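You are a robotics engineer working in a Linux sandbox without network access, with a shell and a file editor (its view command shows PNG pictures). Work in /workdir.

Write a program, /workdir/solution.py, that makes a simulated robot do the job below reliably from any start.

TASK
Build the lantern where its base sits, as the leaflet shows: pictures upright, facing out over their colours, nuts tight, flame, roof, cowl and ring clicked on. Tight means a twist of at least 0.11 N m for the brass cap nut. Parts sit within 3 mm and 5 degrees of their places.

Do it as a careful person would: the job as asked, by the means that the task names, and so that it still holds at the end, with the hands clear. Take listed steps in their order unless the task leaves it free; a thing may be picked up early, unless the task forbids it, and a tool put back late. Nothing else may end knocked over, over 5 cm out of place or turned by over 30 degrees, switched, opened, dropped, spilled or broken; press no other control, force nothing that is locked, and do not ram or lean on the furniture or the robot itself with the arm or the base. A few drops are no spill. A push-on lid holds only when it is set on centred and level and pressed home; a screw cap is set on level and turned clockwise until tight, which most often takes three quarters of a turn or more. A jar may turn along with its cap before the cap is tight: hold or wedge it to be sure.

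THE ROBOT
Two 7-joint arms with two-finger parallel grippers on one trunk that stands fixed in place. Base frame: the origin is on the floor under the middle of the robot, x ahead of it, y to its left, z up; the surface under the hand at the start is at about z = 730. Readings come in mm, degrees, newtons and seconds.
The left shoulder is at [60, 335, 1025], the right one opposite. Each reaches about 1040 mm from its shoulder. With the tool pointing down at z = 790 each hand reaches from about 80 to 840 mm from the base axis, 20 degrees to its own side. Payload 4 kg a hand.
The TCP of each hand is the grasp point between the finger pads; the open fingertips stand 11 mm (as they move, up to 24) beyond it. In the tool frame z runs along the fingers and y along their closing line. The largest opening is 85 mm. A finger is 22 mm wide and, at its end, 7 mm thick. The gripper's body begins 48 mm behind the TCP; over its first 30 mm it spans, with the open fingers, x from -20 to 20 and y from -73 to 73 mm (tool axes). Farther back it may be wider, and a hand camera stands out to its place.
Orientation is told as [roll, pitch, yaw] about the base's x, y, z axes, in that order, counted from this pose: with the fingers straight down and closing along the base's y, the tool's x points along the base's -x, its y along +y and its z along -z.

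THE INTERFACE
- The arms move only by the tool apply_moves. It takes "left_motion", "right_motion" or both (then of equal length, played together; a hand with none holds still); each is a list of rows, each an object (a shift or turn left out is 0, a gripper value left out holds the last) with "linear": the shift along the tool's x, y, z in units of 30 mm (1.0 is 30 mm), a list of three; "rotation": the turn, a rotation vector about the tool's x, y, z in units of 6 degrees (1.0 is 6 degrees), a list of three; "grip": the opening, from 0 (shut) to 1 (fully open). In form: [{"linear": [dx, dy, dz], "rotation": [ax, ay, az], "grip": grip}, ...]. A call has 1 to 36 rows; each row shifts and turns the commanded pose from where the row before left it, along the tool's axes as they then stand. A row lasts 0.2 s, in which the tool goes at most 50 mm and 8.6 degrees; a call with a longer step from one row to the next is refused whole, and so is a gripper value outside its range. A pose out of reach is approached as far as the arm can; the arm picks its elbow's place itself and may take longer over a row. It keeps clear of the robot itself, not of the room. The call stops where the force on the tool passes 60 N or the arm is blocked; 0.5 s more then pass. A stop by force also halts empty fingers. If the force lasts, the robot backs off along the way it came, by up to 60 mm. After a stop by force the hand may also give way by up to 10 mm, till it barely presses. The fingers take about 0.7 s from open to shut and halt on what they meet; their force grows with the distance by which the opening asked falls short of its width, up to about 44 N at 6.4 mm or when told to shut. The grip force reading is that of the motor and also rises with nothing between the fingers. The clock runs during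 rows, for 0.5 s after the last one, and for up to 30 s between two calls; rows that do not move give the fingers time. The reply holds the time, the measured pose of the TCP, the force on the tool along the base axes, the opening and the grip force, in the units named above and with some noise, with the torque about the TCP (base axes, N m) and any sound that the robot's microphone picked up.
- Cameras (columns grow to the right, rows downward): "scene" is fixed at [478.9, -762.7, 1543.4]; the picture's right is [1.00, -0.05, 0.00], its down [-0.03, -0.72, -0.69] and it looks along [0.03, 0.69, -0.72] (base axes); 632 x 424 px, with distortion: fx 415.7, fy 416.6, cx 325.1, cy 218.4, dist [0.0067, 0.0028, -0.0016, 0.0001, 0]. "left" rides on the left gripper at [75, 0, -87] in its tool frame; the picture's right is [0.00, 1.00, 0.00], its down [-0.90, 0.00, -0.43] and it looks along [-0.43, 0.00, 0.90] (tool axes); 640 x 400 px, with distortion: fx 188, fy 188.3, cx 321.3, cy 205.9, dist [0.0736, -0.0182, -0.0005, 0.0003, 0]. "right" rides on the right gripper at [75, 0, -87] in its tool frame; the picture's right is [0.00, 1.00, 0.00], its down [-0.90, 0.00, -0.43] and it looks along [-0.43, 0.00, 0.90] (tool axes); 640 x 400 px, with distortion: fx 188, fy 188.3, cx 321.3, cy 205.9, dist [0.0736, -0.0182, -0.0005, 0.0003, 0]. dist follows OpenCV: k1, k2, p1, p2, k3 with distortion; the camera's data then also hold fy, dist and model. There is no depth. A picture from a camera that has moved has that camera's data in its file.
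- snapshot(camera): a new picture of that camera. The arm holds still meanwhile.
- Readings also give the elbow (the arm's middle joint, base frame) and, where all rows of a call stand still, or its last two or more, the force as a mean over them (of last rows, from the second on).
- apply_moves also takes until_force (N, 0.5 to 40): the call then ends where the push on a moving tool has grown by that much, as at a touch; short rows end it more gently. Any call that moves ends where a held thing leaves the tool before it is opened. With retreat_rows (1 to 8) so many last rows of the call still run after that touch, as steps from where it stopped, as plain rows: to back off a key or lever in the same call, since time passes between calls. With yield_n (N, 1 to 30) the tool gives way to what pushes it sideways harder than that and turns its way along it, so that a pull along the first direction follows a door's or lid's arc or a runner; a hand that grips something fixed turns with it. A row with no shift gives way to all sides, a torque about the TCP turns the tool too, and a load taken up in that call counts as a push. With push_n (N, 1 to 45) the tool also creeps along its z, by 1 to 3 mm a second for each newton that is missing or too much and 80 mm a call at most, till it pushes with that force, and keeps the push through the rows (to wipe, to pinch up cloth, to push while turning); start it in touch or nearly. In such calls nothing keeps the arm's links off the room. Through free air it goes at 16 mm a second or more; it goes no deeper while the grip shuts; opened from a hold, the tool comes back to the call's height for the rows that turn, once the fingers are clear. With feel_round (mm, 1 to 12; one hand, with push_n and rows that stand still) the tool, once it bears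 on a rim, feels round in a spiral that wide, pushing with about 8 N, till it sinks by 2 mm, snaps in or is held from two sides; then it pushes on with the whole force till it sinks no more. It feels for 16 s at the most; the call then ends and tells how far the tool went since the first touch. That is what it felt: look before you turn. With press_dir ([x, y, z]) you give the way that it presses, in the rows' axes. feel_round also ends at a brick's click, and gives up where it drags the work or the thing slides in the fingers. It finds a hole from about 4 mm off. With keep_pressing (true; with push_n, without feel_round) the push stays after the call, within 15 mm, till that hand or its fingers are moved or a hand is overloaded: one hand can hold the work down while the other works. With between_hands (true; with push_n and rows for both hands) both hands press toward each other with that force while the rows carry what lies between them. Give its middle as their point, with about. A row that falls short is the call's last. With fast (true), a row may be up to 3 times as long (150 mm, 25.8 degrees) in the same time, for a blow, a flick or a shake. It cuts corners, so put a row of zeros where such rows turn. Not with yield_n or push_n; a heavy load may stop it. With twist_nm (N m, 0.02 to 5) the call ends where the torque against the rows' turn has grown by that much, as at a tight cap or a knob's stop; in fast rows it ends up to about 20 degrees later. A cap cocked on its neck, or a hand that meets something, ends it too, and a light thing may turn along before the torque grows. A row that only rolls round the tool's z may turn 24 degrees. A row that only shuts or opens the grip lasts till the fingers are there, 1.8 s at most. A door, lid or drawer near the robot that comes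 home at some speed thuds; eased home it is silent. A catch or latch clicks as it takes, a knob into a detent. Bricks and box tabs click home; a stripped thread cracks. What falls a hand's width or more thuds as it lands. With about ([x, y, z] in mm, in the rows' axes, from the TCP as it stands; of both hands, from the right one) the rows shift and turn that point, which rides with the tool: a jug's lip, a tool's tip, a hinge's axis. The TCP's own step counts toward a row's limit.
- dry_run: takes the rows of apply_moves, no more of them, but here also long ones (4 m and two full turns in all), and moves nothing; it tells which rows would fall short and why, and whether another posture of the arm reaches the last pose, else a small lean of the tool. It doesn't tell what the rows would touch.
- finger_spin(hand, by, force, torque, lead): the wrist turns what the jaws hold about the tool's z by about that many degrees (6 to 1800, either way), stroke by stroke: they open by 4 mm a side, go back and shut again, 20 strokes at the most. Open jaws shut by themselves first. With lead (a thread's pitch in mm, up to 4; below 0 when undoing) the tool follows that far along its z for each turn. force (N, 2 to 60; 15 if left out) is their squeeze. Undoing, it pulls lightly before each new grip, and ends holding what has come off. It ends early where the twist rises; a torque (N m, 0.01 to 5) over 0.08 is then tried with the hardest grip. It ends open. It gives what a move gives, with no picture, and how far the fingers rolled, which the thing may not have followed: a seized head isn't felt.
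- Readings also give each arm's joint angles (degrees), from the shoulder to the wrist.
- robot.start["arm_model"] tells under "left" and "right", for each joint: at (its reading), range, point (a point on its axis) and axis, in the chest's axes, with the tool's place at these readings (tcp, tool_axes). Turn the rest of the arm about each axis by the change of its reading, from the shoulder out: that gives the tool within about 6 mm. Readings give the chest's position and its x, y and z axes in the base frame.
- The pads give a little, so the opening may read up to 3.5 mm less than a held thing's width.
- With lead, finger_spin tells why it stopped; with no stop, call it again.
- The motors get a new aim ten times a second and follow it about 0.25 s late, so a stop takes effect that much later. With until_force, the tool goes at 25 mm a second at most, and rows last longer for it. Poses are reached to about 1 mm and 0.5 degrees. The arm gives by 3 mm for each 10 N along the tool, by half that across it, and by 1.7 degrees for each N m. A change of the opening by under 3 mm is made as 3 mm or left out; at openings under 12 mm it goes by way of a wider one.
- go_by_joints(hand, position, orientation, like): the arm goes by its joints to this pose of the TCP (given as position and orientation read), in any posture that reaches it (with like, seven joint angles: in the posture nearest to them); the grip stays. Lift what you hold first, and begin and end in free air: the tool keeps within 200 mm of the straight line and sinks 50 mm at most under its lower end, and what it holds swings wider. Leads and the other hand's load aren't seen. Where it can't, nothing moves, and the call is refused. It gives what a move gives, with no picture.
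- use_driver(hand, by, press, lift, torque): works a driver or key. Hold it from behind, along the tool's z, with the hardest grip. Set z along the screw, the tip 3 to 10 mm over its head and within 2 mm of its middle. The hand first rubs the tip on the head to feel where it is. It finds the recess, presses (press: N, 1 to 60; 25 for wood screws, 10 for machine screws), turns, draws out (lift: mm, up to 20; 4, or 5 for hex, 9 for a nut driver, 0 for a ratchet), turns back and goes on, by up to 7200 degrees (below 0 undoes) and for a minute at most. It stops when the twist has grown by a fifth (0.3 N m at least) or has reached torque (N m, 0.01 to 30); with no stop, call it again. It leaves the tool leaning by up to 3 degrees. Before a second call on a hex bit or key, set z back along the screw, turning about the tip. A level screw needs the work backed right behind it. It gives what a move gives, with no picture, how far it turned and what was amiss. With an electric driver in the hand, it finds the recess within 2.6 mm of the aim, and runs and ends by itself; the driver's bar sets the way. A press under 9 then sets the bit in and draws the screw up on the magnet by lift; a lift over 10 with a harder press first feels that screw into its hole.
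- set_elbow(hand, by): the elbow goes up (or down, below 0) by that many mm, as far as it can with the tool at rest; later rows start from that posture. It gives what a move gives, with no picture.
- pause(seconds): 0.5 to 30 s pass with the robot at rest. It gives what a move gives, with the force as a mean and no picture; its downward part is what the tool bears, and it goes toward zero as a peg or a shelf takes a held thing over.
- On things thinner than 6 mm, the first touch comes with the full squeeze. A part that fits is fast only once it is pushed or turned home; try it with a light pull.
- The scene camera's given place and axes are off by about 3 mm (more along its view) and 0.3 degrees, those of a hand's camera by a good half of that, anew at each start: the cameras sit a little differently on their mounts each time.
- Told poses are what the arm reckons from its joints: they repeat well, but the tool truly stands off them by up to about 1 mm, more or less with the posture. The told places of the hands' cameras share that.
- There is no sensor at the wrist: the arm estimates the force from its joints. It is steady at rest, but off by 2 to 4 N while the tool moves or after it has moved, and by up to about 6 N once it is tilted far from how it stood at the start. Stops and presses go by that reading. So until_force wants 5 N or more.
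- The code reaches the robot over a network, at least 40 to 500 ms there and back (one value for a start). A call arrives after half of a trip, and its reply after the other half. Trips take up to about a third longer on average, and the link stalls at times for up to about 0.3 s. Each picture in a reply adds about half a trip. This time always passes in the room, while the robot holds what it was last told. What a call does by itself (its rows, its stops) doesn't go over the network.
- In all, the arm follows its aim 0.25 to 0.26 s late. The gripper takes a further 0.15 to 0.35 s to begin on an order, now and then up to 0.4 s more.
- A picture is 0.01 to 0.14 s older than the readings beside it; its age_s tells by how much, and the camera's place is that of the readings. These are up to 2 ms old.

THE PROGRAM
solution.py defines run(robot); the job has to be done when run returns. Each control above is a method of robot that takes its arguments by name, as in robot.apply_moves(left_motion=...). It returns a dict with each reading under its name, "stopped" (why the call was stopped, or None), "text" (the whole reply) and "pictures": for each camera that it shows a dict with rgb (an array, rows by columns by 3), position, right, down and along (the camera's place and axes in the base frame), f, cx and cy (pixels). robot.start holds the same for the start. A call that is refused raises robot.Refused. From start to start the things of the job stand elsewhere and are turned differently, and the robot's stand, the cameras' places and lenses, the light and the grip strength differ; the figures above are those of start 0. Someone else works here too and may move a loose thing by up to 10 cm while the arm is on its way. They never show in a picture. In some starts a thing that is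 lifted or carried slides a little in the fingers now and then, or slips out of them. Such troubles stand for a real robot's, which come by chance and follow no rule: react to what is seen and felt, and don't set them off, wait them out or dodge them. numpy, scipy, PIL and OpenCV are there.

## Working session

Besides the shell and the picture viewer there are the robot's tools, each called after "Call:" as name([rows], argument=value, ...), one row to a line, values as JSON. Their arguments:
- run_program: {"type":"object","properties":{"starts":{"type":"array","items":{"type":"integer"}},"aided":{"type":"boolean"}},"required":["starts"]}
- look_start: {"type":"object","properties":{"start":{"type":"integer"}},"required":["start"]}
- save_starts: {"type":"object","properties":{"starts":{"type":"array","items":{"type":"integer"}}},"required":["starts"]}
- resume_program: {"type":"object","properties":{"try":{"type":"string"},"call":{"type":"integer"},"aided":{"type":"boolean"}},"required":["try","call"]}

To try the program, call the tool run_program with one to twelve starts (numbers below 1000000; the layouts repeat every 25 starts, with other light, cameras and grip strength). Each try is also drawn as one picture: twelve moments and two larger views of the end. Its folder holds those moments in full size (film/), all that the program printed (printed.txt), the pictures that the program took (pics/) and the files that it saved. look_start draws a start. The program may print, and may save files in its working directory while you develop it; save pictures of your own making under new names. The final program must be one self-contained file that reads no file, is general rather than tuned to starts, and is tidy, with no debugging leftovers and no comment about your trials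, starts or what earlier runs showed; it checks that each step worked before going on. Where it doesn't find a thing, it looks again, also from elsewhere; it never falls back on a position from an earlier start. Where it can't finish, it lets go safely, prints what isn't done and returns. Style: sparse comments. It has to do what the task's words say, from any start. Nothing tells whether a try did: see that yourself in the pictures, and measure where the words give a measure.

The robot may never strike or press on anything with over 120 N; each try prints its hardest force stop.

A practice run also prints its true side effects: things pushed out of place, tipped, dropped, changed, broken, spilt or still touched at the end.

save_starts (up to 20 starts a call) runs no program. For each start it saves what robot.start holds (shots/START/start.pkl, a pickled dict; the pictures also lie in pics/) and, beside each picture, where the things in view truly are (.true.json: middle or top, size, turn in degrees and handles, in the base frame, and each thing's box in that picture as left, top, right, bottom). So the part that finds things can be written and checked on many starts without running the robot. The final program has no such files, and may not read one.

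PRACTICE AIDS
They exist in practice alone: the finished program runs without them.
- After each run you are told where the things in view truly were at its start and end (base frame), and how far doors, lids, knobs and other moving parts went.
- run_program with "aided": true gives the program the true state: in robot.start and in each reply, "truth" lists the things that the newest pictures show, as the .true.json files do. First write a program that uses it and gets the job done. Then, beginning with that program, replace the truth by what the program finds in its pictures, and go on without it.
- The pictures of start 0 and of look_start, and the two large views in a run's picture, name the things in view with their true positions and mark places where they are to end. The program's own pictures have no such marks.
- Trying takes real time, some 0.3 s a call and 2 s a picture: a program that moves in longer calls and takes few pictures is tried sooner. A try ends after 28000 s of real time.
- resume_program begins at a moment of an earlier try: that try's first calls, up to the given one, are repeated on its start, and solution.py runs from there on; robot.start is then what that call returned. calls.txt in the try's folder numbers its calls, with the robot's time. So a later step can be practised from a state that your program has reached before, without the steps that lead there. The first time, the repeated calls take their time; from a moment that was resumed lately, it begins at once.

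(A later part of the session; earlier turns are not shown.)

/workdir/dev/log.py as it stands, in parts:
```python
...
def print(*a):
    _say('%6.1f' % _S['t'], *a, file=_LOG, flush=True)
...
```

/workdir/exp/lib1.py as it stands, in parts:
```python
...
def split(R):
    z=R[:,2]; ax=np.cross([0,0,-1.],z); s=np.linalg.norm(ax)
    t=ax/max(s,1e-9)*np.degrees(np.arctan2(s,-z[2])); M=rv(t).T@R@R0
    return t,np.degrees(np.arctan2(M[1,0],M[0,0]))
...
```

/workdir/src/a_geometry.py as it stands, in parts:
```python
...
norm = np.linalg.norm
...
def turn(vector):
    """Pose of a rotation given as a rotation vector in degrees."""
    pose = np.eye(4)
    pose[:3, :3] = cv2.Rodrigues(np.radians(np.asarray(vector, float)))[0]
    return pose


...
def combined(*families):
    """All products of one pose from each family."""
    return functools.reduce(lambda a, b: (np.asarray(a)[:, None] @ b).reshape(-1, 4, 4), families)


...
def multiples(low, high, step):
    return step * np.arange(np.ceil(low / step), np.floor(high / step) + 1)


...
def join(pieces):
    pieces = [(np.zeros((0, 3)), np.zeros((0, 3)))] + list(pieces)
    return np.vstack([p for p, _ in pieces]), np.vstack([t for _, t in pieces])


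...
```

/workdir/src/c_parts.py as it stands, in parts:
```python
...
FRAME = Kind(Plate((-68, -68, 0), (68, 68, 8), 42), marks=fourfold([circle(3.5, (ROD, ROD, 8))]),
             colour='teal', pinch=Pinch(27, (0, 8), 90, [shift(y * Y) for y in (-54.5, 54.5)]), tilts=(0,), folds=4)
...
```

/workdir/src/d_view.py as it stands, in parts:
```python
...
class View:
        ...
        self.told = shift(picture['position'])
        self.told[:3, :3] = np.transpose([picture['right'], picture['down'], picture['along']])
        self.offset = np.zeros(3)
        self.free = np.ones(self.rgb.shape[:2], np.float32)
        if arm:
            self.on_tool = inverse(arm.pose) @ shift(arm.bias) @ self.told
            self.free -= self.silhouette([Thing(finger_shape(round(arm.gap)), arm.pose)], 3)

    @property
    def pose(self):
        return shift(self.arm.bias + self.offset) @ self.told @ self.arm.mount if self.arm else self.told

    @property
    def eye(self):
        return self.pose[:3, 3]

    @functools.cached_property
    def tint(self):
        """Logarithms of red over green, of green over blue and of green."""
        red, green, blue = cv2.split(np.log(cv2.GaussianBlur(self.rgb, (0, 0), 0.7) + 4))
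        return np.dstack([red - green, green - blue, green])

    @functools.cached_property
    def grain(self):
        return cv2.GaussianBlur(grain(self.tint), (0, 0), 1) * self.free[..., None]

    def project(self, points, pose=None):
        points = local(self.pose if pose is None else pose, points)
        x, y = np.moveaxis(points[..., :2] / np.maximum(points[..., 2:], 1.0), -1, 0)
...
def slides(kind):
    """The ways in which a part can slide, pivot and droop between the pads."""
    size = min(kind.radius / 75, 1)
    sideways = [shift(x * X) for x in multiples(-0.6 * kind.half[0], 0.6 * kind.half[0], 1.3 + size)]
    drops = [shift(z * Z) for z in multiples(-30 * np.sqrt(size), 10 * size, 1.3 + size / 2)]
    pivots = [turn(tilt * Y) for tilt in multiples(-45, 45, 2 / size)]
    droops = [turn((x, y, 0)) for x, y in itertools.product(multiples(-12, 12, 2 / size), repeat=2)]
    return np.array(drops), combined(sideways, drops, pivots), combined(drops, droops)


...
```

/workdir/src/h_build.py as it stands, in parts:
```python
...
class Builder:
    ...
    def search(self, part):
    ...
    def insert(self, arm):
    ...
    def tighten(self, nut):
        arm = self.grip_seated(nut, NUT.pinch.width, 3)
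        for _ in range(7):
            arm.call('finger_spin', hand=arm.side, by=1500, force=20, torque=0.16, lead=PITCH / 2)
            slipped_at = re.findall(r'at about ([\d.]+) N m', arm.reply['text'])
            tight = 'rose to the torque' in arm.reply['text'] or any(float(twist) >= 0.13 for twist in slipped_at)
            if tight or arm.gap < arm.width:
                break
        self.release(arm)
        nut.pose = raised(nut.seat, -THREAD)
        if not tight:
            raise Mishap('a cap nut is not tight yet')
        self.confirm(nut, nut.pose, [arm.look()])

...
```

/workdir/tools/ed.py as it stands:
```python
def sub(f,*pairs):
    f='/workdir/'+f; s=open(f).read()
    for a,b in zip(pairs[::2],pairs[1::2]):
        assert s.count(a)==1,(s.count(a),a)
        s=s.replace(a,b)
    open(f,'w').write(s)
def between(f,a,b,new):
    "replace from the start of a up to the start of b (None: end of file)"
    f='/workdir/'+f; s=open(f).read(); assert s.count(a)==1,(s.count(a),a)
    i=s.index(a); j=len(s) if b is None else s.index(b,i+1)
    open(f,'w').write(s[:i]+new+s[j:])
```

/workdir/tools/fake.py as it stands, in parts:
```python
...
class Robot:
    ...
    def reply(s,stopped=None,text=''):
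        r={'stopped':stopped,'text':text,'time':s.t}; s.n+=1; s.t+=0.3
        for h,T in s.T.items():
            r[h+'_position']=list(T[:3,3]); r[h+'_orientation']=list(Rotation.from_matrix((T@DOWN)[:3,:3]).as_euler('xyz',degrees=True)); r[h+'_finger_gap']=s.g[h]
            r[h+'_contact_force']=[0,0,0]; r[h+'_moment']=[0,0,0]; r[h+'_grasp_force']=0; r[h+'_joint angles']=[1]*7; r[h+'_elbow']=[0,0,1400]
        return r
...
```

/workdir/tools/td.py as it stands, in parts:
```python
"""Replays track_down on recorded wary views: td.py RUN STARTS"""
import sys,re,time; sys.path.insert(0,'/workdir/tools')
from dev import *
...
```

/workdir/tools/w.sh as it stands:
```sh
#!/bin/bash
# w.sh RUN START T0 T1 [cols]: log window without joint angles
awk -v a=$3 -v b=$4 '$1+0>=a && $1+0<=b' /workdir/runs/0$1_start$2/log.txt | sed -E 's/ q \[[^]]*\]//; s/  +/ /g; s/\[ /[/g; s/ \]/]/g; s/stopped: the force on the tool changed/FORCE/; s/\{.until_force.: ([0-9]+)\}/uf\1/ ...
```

View /tmp/m.png

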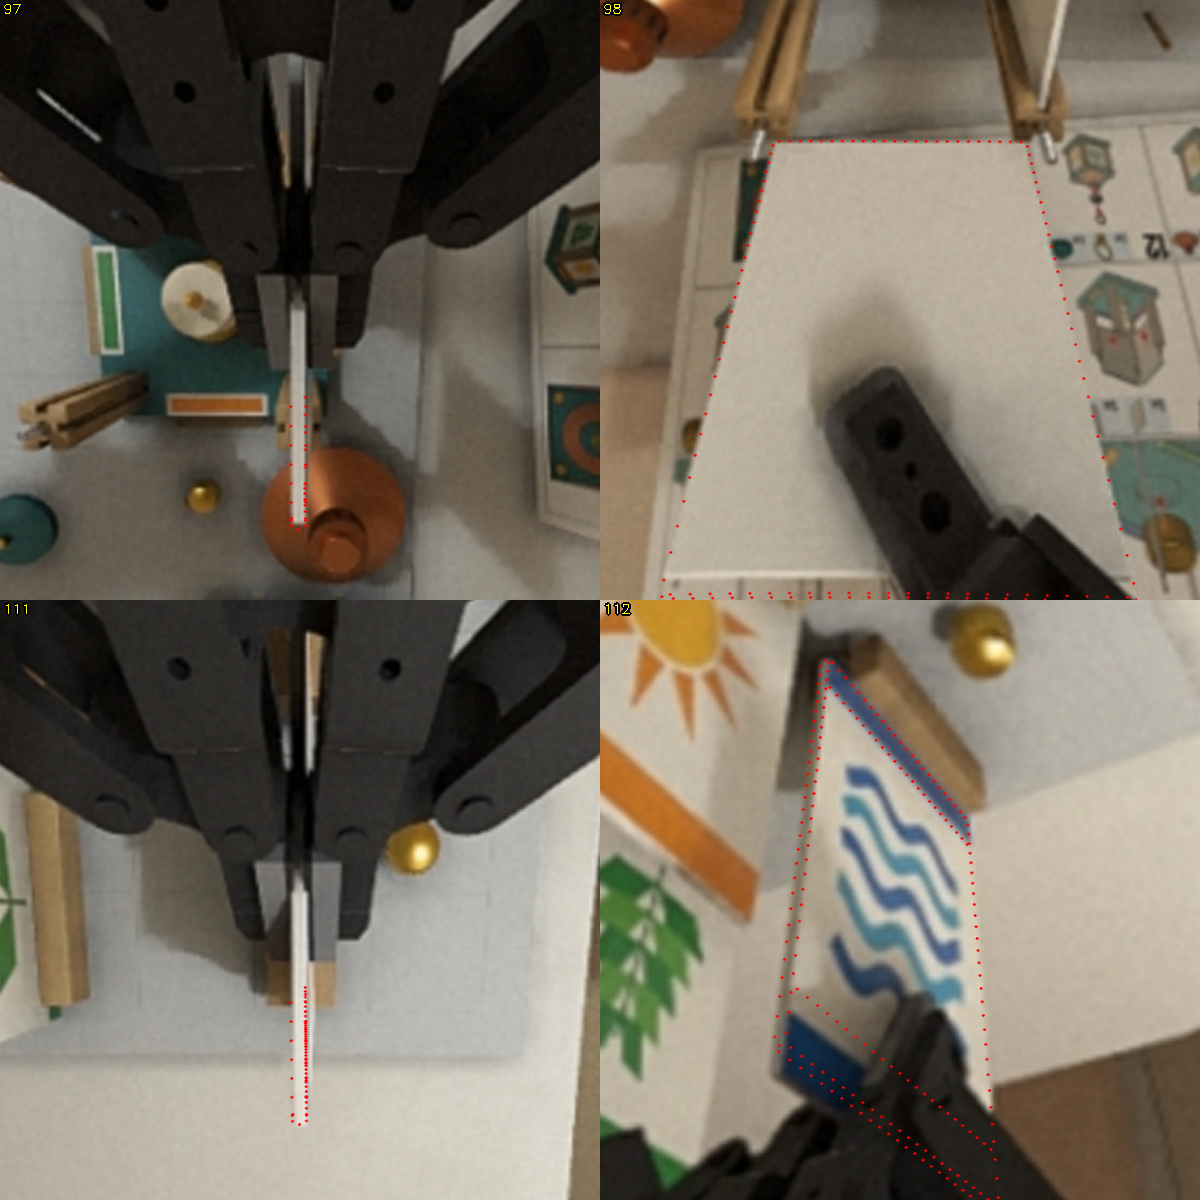

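```bash
cd /workdir && cat > /tmp/t.py <<'E'
import re,glob,numpy as np,collections
R=collections.defaultdict(list)
for f in sorted(glob.glob('/workdir/runs/02[13]_start*/log.txt')+glob.glob('/workdir/runs/018_start*/log.txt')):
    first=None; name=None
    for l in open(f):
        if 'PICKED' in l: first='wait'; name=re.search(r'PICKED (.*?) (left|right)',l)[1]
        m=re.search(r'[lr] sight 1 +\[.*?\] \[(.*?)\]',l)
        if m: yaw=np.radians(float(m[1].split()[2]))
        m=re.search(r'held (\w+) .* d \[(.*?)\] rot \[(.*?)\]',l)
        if m and first=='wait':
            r=np.array(m[3].split(),float); first=(r[0]*np.cos(yaw)+r[1]*np.sin(yaw), -r[0]*np.sin(yaw)+r[1]*np.cos(yaw),float(m[2].split()[2]))
        m=re.search(r'LOWERED .* proud (\S+)',l)
        if m and first and first!='wait': R[name].append((*first,float(m[1]),int(f.split('start')[1][:3]))); first=None
for k,v in R.items():
    v=np.array(v); ok=v[:,3]<3.5; big=abs(v[:,0])>1.2
    print(k,len(v),'ok',ok.sum(),'| droop>1.2:',big.sum(),'ok',(ok&big).sum(),'| pivot>1.5:',(abs(v[:,1])>1.5).sum(),'ok',(ok&(abs(v[:,1])>1.5)).sum(),'| fails',' '.join('%d(%.1f,%.1f,%.0f:%.0f)'%(r[4],*r[:4]) for r in v[~ok]))
E
python /tmp/t.py
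```

```text
candle cup 36 ok 36 | droop>1.2: 0 ok 0 | pivot>1.5: 0 ok 0 | fails 
candle body 36 ok 35 | droop>1.2: 0 ok 0 | pivot>1.5: 0 ok 0 | fails 406(0.1,0.0,-0:15)
battery 36 ok 34 | droop>1.2: 3 ok 1 | pivot>1.5: 5 ok 4 | fails 313(2.6,3.8,-1:35) 324(-2.6,-0.6,-1:35)
flame top 36 ok 35 | droop>1.2: 0 ok 0 | pivot>1.5: 0 ok 0 | fails 310(0.0,0.1,-0:12)
post 145 ok 121 | droop>1.2: 0 ok 0 | pivot>1.5: 0 ok 0 | fails 300(-0.1,0.1,0:134) 301(-0.1,-0.3,-0:24) 301(-0.2,0.1,-0:133) 303(-0.1,0.3,0:132) 310(0.0,0.0,0:133) 311(0.1,0.1,-0:4) 313(-0.1,-0.0,0:133) 313(-0.1,0.0,0:133) 314(0.2,0.2,0:132) 317(-0.2,0.2,0:133) 317(-0.1,-0.0,0:133) 320(0.2,-0.4,0:132) 321(-0.2,-0.8,0:132) 324(-0.0,-0.3,0:133) 402(0.2,0.4,0:133) 403(-0.0,0.2,0:133) 403(0.1,0.3,0:133) 423(-0.3,0.3,-0:133) 605(0.2,0.1,0:133) 612(-0.1,0.1,0:132) 612(0.3,-0.3,-0:132) 614(-0.1,-0.1,-0:132) 624(0.0,-1.3,7:7) 624(-0.2,-0.1,-0:134)
flower panel 38 ok 28 | droop>1.2: 1 ok 0 | pivot>1.5: 1 ok 0 | fails 301(0.1,0.5,-4:118) 307(0.1,0.6,0:117) 311(-0.0,0.7,0:114) 311(-0.2,0.1,0:137) 311(1.2,2.8,2:116) 313(0.1,0.4,0:118) 400(0.0,0.4,0:118) 403(0.1,0.6,0:4) 405(-0.1,0.6,0:118) 416(0.0,0.4,0:118)
wave panel 37 ok 26 | droop>1.2: 1 ok 0 | pivot>1.5: 3 ok 2 | fails 311(-0.2,0.1,0:118) 314(-0.1,-0.1,0:118) 317(-0.2,0.1,0:118) 321(0.3,0.9,-2:119) 324(0.7,-0.2,2:120) 403(0.2,3.0,-1:119) 416(0.3,-0.0,0:119) 600(1.9,-0.3,3:121) 614(0.0,0.1,0:118) 622(0.0,0.2,1:118) 624(-0.1,-0.1,-1:117)
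sun panel 37 ok 27 | droop>1.2: 0 ok 0 | pivot>1.5: 1 ok 1 | fails 300(-0.3,0.6,-7:118) 307(0.2,0.4,0:118) 310(-0.2,0.2,0:118) 311(0.0,0.3,0:118) 314(0.5,0.3,-1:120) 317(-0.0,-0.1,0:118) 404(-0.1,0.3,0:118) 409(-0.3,0.2,0:118) 601(0.0,-0.2,0:7) 605(-0.0,0.2,0:118)
leaf panel 36 ok 31 | droop>1.2: 0 ok 0 | pivot>1.5: 0 ok 0 | fails 300(0.0,-0.6,-2:4) 311(-1.2,0.8,1:138) 314(0.1,0.1,0:6) 404(-0.1,0.6,-12:118) 624(0.0,-0.0,0:4)
top frame 34 ok 33 | droop>1.2: 0 ok 0 | pivot>1.5: 0 ok 0 | fails 624(0.2,-0.1,-0:19)
cap nut 138 ok 127 | droop>1.2: 1 ok 1 | pivot>1.5: 1 ok 1 | fails 307(0.0,-0.4,-1:5) 321(-0.0,0.0,-0:6) 403(0.0,-0.7,-1:5) 409(0.0,-0.0,0:6) 423(0.0,0.0,-0:4) 600(-0.1,-0.1,0:5) 608(-0.0,-0.1,-0:6) 614(-0.1,-0.4,-2:4) 614(0.0,0.9,-1:5) 614(0.0,-0.0,-1:5) 618(-0.0,-0.1,-0:6)
roof 34 ok 34 | droop>1.2: 0 ok 0 | pivot>1.5: 0 ok 0 | fails 
cowl 34 ok 34 | droop>1.2: 0 ok 0 | pivot>1.5: 0 ok 0 | fails 
ring 34 ok 33 | droop>1.2: 0 ok 0 | pivot>1.5: 1 ok 1 | fails 307(-0.0,0.1,-0:10)
```

```bash
cd /workdir && awk '$1+0>=555 && $1+0<=600' runs/023_start601/log.txt | sed -E 's/ M \[[^]]*\]//; s/ F \[[^]]*\]//; s/  +/ /g' | cut -c1-260 | head -16; echo; awk '$1+0>=505 && $1+0<=535' runs/023_start615/log.txt | sed -E 's/ M \[[^]]*\]//; s/  +/ /g' | cut -c1-330 | tail -9; echo; tools/w.sh 23 605 1295 1330 420 | tail -8
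```

```text
 555.9 r pick 2 [ 489. -403.3 777.1] [ 22.2 -25.1 -15.7] g 55.9 0.1 q [-70 63 -62 130 114 25 93]
 557.1 r pick 2 [ 488.1 -402.3 776.2] [ 22.2 -25.1 -15.7] g 55.9 0.0 q [-70 63 -63 130 114 25 93]
 558.2 r pick 2 [ 488.9 -402.1 774.2] [ 22.2 -25.1 -15.7] g 55.9 0.1 q [-69 63 -63 130 115 25 92]
 560.1 r pick 1 [ 488.8 -402.1 774.2] [ 22.2 -25.1 -15.7] g 37.5 36.0 q [-69 63 -63 130 115 25 92]
 561.9 r lift 5 [ 488.6 -402.2 819.3] [ 22.2 -25.2 -15.6] g 37.5 36.0 q [-69 52 -61 129 98 16 103]
 561.9 PICKED flame top right cost 4.2 width 38 open 56 lean 33->63 
 561.9 SHORT right install/set_aside/put_down/move 30 hand would fall short: row 27, 28 (row 27: joint 7 at its end (1 is at the shoulder); short by 10.0 mm and 6.0 degrees; another posture of the arm reaches the last pose) real 68
 570.5 r move 36 [ 488.2 -402.3 1020. ] [-20.4 -26.4 68.1] g 37.5 36.5 q [-70 11 -47 113 -27 42 -75]
 573.5 r move 11 [ 488.5 -402.6 1071.2] [ 22.2 -25. -15.5] g 37.5 36.3 q [ -60 5 -34 107 -30 53 -149]
 573.5 Trouble: the robot refused a move: it found no way there; nothing moved.
 575.5 r lift 5 [ 488.1 -402.3 1116.2] [ 22.2 -25. -15.5] g 37.5 36.2 q [ -60 3 -33 100 -29 61 -152]
 584.0 r move 36 [ 488.7 -402.3 878.4] [ 31. 12. -81.] g 37.5 36.5 q [-72 40 -63 126 46 13 76]
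 587.0 r move 11 [ 488.6 -401.8 817.3] [ 22.4 -25.2 -15.8] g 37.5 36.4 q [-50 37 -29 130 79 -11 118]
 589.3 r put_down 8 {'until_force': 7} [ 488.7 -401.2 779.1] [ 22.5 -25.2 -15.8] g 37.5 36.2 q [-40 41 -15 131 63 -20 135]
 591.1 r put_down 5 {'until_force': 7} [ 488.8 -401.6 774.8] [ 22.4 -25.2 -15.8] g 37.5 36.4 q [-39 42 -14 131 62 -21 136]
 592.1 r put_down 1 [ 488.6 -401.5 775.7] [ 22.4 -25.2 -15.8] g 37.5 36.2 q [-40 42 -14 131 62 -21 136]

 519.2 l release 5 [515.2 -17.4 809.9] [ 0.3 -53.8 -40. ] F [ 1.7 -1.4 -1.6] g 48.4 0.0 q [ -7 76 -66 129 154 67 72]
 519.2 SHORT left install/locate/inspect/park/move 27 ll short: row 21, 22, 23, 24, 25 (row 21: joint 5, 7 at its end (1 is at the shoulder); short by 5.0 mm and 1.0 degrees; another posture of the arm reaches the last pose) real 64
 519.2 SHORT left install/locate/inspect/park/move 24 15, 16, 17, 18, 19, 20, 21, 22 (row 12: joint 5, 7 at its end (1 is at the shoulder); short by 9.0 mm and 15.0 degrees; another posture of the arm reaches the last pose) real 65
 519.2 SHORT left install/locate/inspect/park/move 21 14, 15, 16, 17, 18, 19, 20, 21 (row 12: joint 5, 7 at its end (1 is at the shoulder); short by 11.0 mm and 13.0 degrees; another posture of the arm reaches the last pose) real 65
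 519.2 SHORT left install/locate/inspect/park/move 27 15, 16, 17, 18, 19, 20, 21, 22 (row 12: joint 5, 7 at its end (1 is at the shoulder); short by 10.0 mm and 16.0 degrees; another posture of the arm reaches the last pose) real 66
 524.6 l move 36 [515.4 -16.4 914.8] [ 20.4 50.8 166.2] F [ 1.8 -1.7 -2.1] g 48.4 0.1 q [ 25 31 -14 128 176 32 175] left hand out of reach, approached as far as the arm can: row 22 (row 22: joint 5, 7 at its end (1 is at the shoulder); short by 5.0 mm and 8.0 degrees)
 524.6 Trouble: the left arm was held up.
 524.6 SHORT left recover/park/move 20 , 11, 12, 13, 14, 15, 16, 17, 18 (row 2: joint 5, 7 at its end (1 is at the shoulder); short by 12.0 mm and 1.0 degrees; another posture of the arm reaches the last pose) real 66
 527.0 l move 8 [ 514.8 -16.3 1070.2] [ 20.5 50.8 166.4] F [ 0.6 -0.4 -2.4] g 48.4 0.0 q [ 22 10 -16 116 174 0 173]

1319.0 r tighten finger_spin {'by': 1500, 'force': 20, 'torque': 0.16, 'lead': 0.4} [725.4 -63.9 907.2] [2.4 -1.4 -75.2] F [-2.2 -1.1 -2.1] g 0.0 39.3 fingers rolled: 11.0 strokes: 1 stopped: the grip shut on nothing
1320.5 r release 1 [725.4 -63.9 907.2] [2.4 -1.4 -75.2] F [-2.2 -1.1 -2.2] g 30.9 0.0
1322.1 r release 5 [723.5 -63.9 952.2] [6.2 -0.7 -75.3] F [-2.3 0.3 -1.4] g 30.9 0.1
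1322.1 Trouble: a cap nut is not tight yet.
1326.8 r move 19 [449. -524.8 999.5] [0.1 0. 179.8] F [-1.4 0.7 -1.2] g 30.9 0.1
```

```bash
cd /workdir && awk '$1+0>=1170 && $1+0<=1480' runs/023_start605/log.txt | grep -E "finger_spin|grip_seated 1|Trouble" | sed -E 's/ M \[[^]]*\]//; s/\{.*\}//; s/  +/ /g' | cut -c1-230; echo; python - <<'E'
import re,glob,numpy as np
for f in sorted(glob.glob('/workdir/runs/02[13]_start*/log.txt')+glob.glob('/workdir/runs/018_start*/log.txt')):
    out=[]
    for l in open(f):
        m=re.search(r' ([lr]) (grip_seated 1|tighten finger_spin) .*?\[(.*?)\] \[(.*?)\].* q \[(.*?)\](.*)',l)
        if m:
            p=np.array(m[3].split(),float); q=np.array(m[5].split(),int)
            if 'grip' in m[2]: p0,q0=p,q
            elif np.linalg.norm((p-p0)[:2])>3 or ('stopped' in m[6] and 'rose to' not in m[6]): print(f[14:26],m[1],p0,q0,(p-p0).round(),q,m[6][:120])
E
```

```text
1227.6 r tighten finger_spin [715.3 -31.8 912.8] [-2.4 0.1 99.7] F [-2.5 -1.2 -2.2] g 29.7 0.1 q [ 25 73 3 3 -2 102 -105] fingers rolled: 849.0 strokes: 6
1292.0 r tighten finger_spin [715.7 -32. 913.1] [ -2.3 1.8 114.7] F [-2.1 -0.7 -0.3] g 30.0 0.1 q [ 26 73 20 2 -18 102 -90] fingers rolled: 531.0 strokes: 8
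1319.0 r tighten finger_spin [725.4 -63.9 907.2] [ 2.4 -1.4 -75.2] F [-2.2 -1.1 -2.1] g 0.0 39.3 q [ 26 69 30 14 -26 96 86] fingers rolled: 11.0 strokes: 1 stopped: the grip shut on nothing
1322.1 Trouble: a cap nut is not tight yet.
1339.2 r grip_seated 1 [714.1 -31.5 912.5] [ 0.2 3.9 -159.7] F [-0.9 -1.8 -0.7] g 20.4 49.1 q [ 31 67 43 20 -40 94 3]
1369.3 r tighten finger_spin [714.5 -31.5 911.6] [ -0.5 4.1 -168.3] F [-2.9 -1. -0.7] g 30.9 0.0 q [ 29 66 27 20 -25 92 -8] fingers rolled: 236.0 strokes: 4 stopped: the twist at the wrist rose to the torque asked for
1446.9 l grip_seated 1 [714.4 80. 916.8] [ 0.3 1.4 160.2] F [-0.8 1.4 1.3] g 20.4 49.1 q [22 64 8 23 -8 92 1]

018_start300 l [712.7  30.9 916.6] [ 26  66  11  18 -11  92   7] [ 3. -1. -1.] [ 24  71  -5   8   4  98 156]  fingers rolled: 870.0 strokes: 6
018_start300 l [712.7  30.9 916.6] [ 26  66  11  18 -11  92   7] [ 2.  1. -2.] [ 20  72 -52  12  49  97 176]  fingers rolled: 60.0 strokes: 6 stopped: the arm has no room for the strokes
018_start317 l [713.2  30.2 916.2] [ 30  67  38  19 -35  94   1] [ 3. -0. -2.] [ 24  68  -4  15   4  93 145]  fingers rolled: 870.0 strokes: 6
023_start605 r [713.1 -31.1 916.7] [24 66 -6 19  5 91 -5] [ 12. -33. -10.] [ 26  69  30  14 -26  96  86]  fingers rolled: 11.0 strokes: 1 stopped: the grip shut on nothing
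023_start615 l [712.7  29.9 917.7] [  19   71  -58   17 -125  -96  167] [ 4.  0. -2.] [  20   74  -79   11 -103 -100  150]  fingers rolled: 890.0 strokes: 6
```

```bash
cd /workdir && python - <<'E'
import re,glob,numpy as np
for f in sorted(glob.glob('/workdir/runs/02[13]_start*/log.txt')+glob.glob('/workdir/runs/018_start*/log.txt')):
    out=[]
    for l in open(f):
        m=re.search(r' ([lr]) (grip_seated 1|tighten finger_spin) .*?\[(.*?)\] \[(.*?)\].* q \[(.*?)\](.*)',l)
        if m:
            p=np.array(m[3].split(),float); q=np.array(m[5].split(),int); o=np.array(m[4].split(),float)
            if 'grip' in m[2]: out.append([(q[3],'%s y%d q4 %d l%.1f z%.1f'%(m[1],p[1],q[3],np.hypot(*o[:2]),p[2]))])
            else: out[-1].append((q[3],'%d l%.1f z%.1f %s'%(q[3],np.hypot(*o[:2]),p[2],'/'.join(re.findall(r'(\d+)(?:\.0)?',m[6])[:2]))))
    for o in out:
        if len(o)>1 and min(a for a,_ in o)<14: print(f[23:26],' | '.join(b for _,b in o))
E
```

```text
300 l y30 q4 18 l3.8 z916.6 | 8 l3.0 z915.5 870/6 | 2 l2.4 z913.7 860/6 | 12 l3.4 z914.2 60/6
301 r y-71 q4 17 l1.1 z917.2 | 15 l0.9 z915.4 870/6 | 6 l1.1 z915.0 900/6 | 13 l0.8 z914.6 660/7
303 r y-80 q4 18 l1.0 z917.4 | 18 l0.8 z916.6 870/6 | 9 l1.2 z916.1 900/6 | 14 l1.3 z914.8 670/6
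303 l y29 q4 18 l3.8 z917.7 | 15 l3.8 z915.6 870/6 | 6 l2.7 z914.7 900/6 | 13 l3.3 z914.5 667/6
307 r y-21 q4 18 l5.0 z917.8 | 16 l4.6 z916.5 880/6 | 11 l3.9 z914.9 900/6 | 15 l4.3 z913.3 619/6
313 r y-80 q4 19 l0.8 z917.0 | 18 l0.8 z916.6 880/6 | 13 l1.1 z916.2 900/6 | 15 l1.1 z914.7 657/6
313 l y30 q4 19 l3.8 z917.5 | 15 l3.6 z916.0 870/6 | 13 l3.1 z915.4 910/6 | 15 l3.2 z914.1 641/6
317 l y30 q4 19 l3.9 z916.2 | 15 l3.9 z914.2 870/6 | 13 l3.3 z912.5 730/5 | 13 l2.8 z911.3 847/7
321 l y30 q4 18 l4.1 z918.0 | 15 l3.9 z918.0 880/6 | 13 l3.6 z916.1 890/6 | 14 l3.8 z914.0 642/6
402 r y-31 q4 18 l4.1 z917.5 | 14 l3.4 z916.0 860/6 | 8 l2.6 z914.0 910/6 | 11 l2.8 z912.5 637/6
403 r y-79 q4 21 l1.3 z917.0 | 15 l0.7 z916.6 870/6 | 10 l0.9 z916.3 900/6 | 8 l1.1 z915.2 641/6
403 l y30 q4 18 l3.9 z916.8 | 13 l3.5 z915.8 880/6 | 11 l3.1 z915.5 900/6 | 14 l3.3 z915.1 642/6
404 l y79 q4 13 l0.2 z916.5 | 8 l0.6 z915.2 880/6 | 14 l0.5 z915.9 890/6 | 14 l0.5 z914.6 670/6
405 l y79 q4 20 l1.2 z917.4 | 18 l1.2 z916.3 880/6 | 13 l0.7 z915.0 900/6 | 12 l1.4 z913.4 642/6
412 r y-81 q4 18 l0.9 z916.8 | 16 l1.0 z915.4 860/6 | 6 l1.0 z914.3 910/6 | 9 l0.8 z914.3 650/6
412 l y30 q4 19 l4.1 z917.8 | 13 l3.5 z916.4 870/6 | 13 l3.3 z915.9 900/6 | 12 l3.6 z914.9 642/6
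416 l y30 q4 16 l3.6 z916.9 | 11 l3.1 z916.8 880/6 | 12 l3.2 z915.5 900/6 | 10 l2.7 z913.8 641/6
419 l y20 q4 19 l5.1 z917.7 | 12 l4.2 z916.5 870/6 | 10 l3.5 z915.9 900/6 | 10 l3.6 z914.4 658/6
600 r y-80 q4 10 l0.1 z916.5 | 16 l0.4 z915.9 860/6 | 10 l0.8 z914.5 910/6 | 10 l1.3 z914.1 642/6
601 r y-71 q4 16 l0.8 z917.2 | 14 l0.8 z916.4 870/6 | 4 l1.1 z915.7 900/6 | 5 l0.8 z915.5 665/7
605 r y-31 q4 19 l4.0 z916.7 | 10 l3.0 z915.0 870/6 | 3 l2.4 z912.8 849/6 | 2 l2.9 z913.1 531/8 | 14 l2.8 z907.2 11/1
605 l y80 q4 23 l1.4 z916.8 | 18 l1.0 z915.0 880/6 | 14 l0.9 z914.0 900/6 | 8 l1.0 z913.5 642/6
609 r y-31 q4 20 l4.2 z916.4 | 14 l3.3 z915.3 880/6 | 10 l2.6 z914.2 900/6 | 11 l3.0 z914.2 621/6
609 l y79 q4 16 l0.2 z915.7 | 11 l0.5 z913.4 880/6 | 8 l0.7 z912.9 890/6 | 7 l1.0 z911.8 670/6
611 l y30 q4 21 l4.3 z917.2 | 15 l3.5 z916.3 880/6 | 13 l3.1 z914.4 900/6 | 14 l3.1 z913.3 630/6
612 l y30 q4 19 l4.0 z917.7 | 15 l3.6 z917.3 870/6 | 11 l3.0 z915.5 900/6 | 11 l3.1 z914.6 642/6
615 r y-81 q4 22 l1.3 z916.9 | 19 l0.9 z915.2 880/6 | 12 l0.9 z913.8 900/6 | 14 l1.3 z912.9 631/6
615 l y29 q4 17 l3.9 z917.7 | 15 l3.9 z917.0 890/6 | 11 l3.4 z915.2 890/6 | 14 l3.7 z914.3 641/6
622 l y20 q4 20 l5.1 z917.7 | 18 l4.9 z916.1 870/6 | 13 l4.2 z915.1 900/6 | 16 l4.5 z914.7 667/6
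```

```bash
cd /workdir && python - <<'E'
import sys; sys.path.insert(0,'/workdir/tools')
from ed import *
sub('src/d_view.py','''    """The ways in which a part can slide, pivot and droop between the pads."""''','''    """The ways in which a part can slide and pivot between the pads; only the frame is heavy enough to droop."""''',
"""    droops = [turn((x, y, 0)) for x, y in itertools.product(multiples(-12, 12, 2 / size), repeat=2)]
    return np.array(drops), combined(sideways, drops, pivots), combined(drops, droops)
""","""    droops = [turn((x, y, 0)) for x in multiples(-12, 12, 2 if kind is FRAME else 90) for y in multiples(-12, 12, 2 / size)]
    return np.array(drops), combined(sideways, drops, pivots), combined(drops, droops)
""")
sub('src/f_arm.py','''    @property
    def tangled(self):
        """Whether the shoulder or the wrist has flipped out of the posture that all plans count on."""
        joints = self.reply[self.side + '_joint angles']
        return joints[1] < 0 or abs(joints[2]) > 110 or abs(joints[4]) > 100
''','''    @property
    def joints(self):
        return self.reply[self.side + '_joint angles']

    @property
    def tangled(self):
        """Whether the shoulder or the wrist has flipped out of the posture that all plans count on."""
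        return self.joints[1] < 0 or abs(self.joints[2]) > 110 or abs(self.joints[4]) > 100

    @property
    def outstretched(self):
        return self.joints[3] < 5
''')
sub('src/h_build.py',"if tight or arm.gap < arm.width:","if tight or arm.gap < arm.width or arm.outstretched:")
E
tools/w.sh 23 624 2690 2830 150 | grep -v "pick 2\|inspect \|sight 1"| head -50
```

```text
2696.7 l move 36 [617.8 120.8 858.9] [0.4 -37.9 -105.5] F [3. -1.2 3.5] g 36.0 0.1
2698.1 l move 3 [617.2 120.5 808.6] [0.4 -38. -105.4] F [1.2 0.4 2.3] g 36.0 0.0
2698.1 fit RING [187] sup 0.36 d [-0.3 -0.1 -0.1] rot [0.1 -0.1 0.1] -> [611.6 98.5 750.2] t100.9@75 off
2701.4 l pick 5 uf7 [617.2 120.4 769.9] [0.4 -37.9 -105.] F [2.7 1. 2.9] g 36.0 0.0
2706.7 l pick 1 [617. 118.7 765.9] [0.5 -38. -105.1] F [0.6 -1.4 6.2] g 17.9 45.6
2708.6 l lift 5 [617. 119.4 810.3] [0.5 -37.9 -105.] F [1.2 0.6 3.1] g 17.9 45.7
2708.6 PICKED ring left cost 5.2 width 17.8 open 35.8 lean 38->63 
2714.9 l move 36 [543.1 -223.1 999.2] [39.2 46.8 136.8] F [1.9 1.2 4.7] g 0.0 36.3 heard: thud stopped in row 26 (left hand): the held thing left the 
2714.9 Trouble: the ring slipped out.
2721.1 l move 26 [449.8 525.5 999.5] [0.2 -0.1 179.8] F [3.5 2. 2.3] g 0.0 36.5
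2734.4 recognise ring [188, 189, 190] [559.8 -203. 766.1] score 0.09 [572.1 -224.2 765.] tilt 0 cpu 1
2734.4 recognise ring [189, 190, 188] [592.6 -303.2 747.] score 0.61 [608.4 -311.5 745.5] tilt 100 cpu 1
2751.3 recognise ring [191, 192, 193] [608.4 -311.5 745.5] score 0.58 [609.7 -310.5 745.1] tilt 100 cpu 1
2751.3 recognise ring [191, 192, 193] [609.7 -310.5 745.1] score 0.67 [609. -310.9 747.] tilt 100 cpu 5
2751.3 LOCATED ring [609. -310.9 747.] cpu 10 
2764.6 r move 23 [615.4 -320.7 809.4] [-4.7 -34.8 149.7] F [-2.3 3.6 -1.4] g 58.4 0.1
2764.6 fit RING [194] sup 0.45 d [1. -1. 0.] rot [0. 0.1 -0.9] -> [587.6 -297.7 751.9] t100.5@-33 off
2768.1 r pick 5 uf7 [618.8 -320. 768.7] [-5. -34.5 149.] F [-1.9 -0.7 -2.4] g 58.4 0.0
2773.5 r pick 1 [619.4 -319.9 765.4] [-4.9 -34.4 149.] F [-0.9 -0.3 -1.1] g 4.5 41.6
2775.3 r pick 1 [619.4 -320. 764.1] [-5. -34.3 148.7] F [-1.3 0.7 -3.] g 58.4 0.0
2776.8 r pick 4 [617.3 -321.2 809.6] [-5.2 -34.1 149.8] F [-1.7 0.1 -1.5] g 58.4 0.0
2776.8 Trouble: the fingers missed the ring.
2780.5 r move 13 [446.1 -524. 999.4] [-0.1 0.2 179.8] F [-2.8 -1.5 -1.8] g 58.9 0.1
2799.8 recognise ring [195, 196, 197] [609.8 -312.2 747.] score 0.70 [620.9 -294.2 746.6] tilt 101 cpu 1
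2799.8 LOCATED ring [620.9 -294.2 746.6] cpu 2 
2810.2 r move 36 [631. -302.9 808.2] [-15.9 29.9 -89.4] F [-1. 0. -2.4] g 58.4 0.1
2812.1 r move 6 [628.9 -303.8 807.8] [-0.7 37.6 -57.8] F [-0.6 1. -2.6] g 58.4 0.2
2812.1 fit RING [198] sup 0.52 d [-0.1 -0.5 -0.] rot [0.1 0. 0.2] -> [606.4 -272.4 751.6] t100.7@-57 off
2815.5 r pick 5 uf7 [627.3 -304.9 767.3] [-1.2 37.7 -57.6] F [-0.6 1.3 -1.3] g 58.4 0.0
2821.1 r pick 1 [627.4 -305.1 763.6] [-1.2 37.7 -57.6] F [-1. 1.3 -2.2] g 40.0 45.3
2822.9 r lift 5 [627.9 -304.9 808.2] [-1.2 37.6 -57.6] F [-1.5 1.4 -1.9] g 40.0 45.7
2822.9 PICKED ring right cost 4.6 width 40.4 open 58.4 lean 38->63 
```

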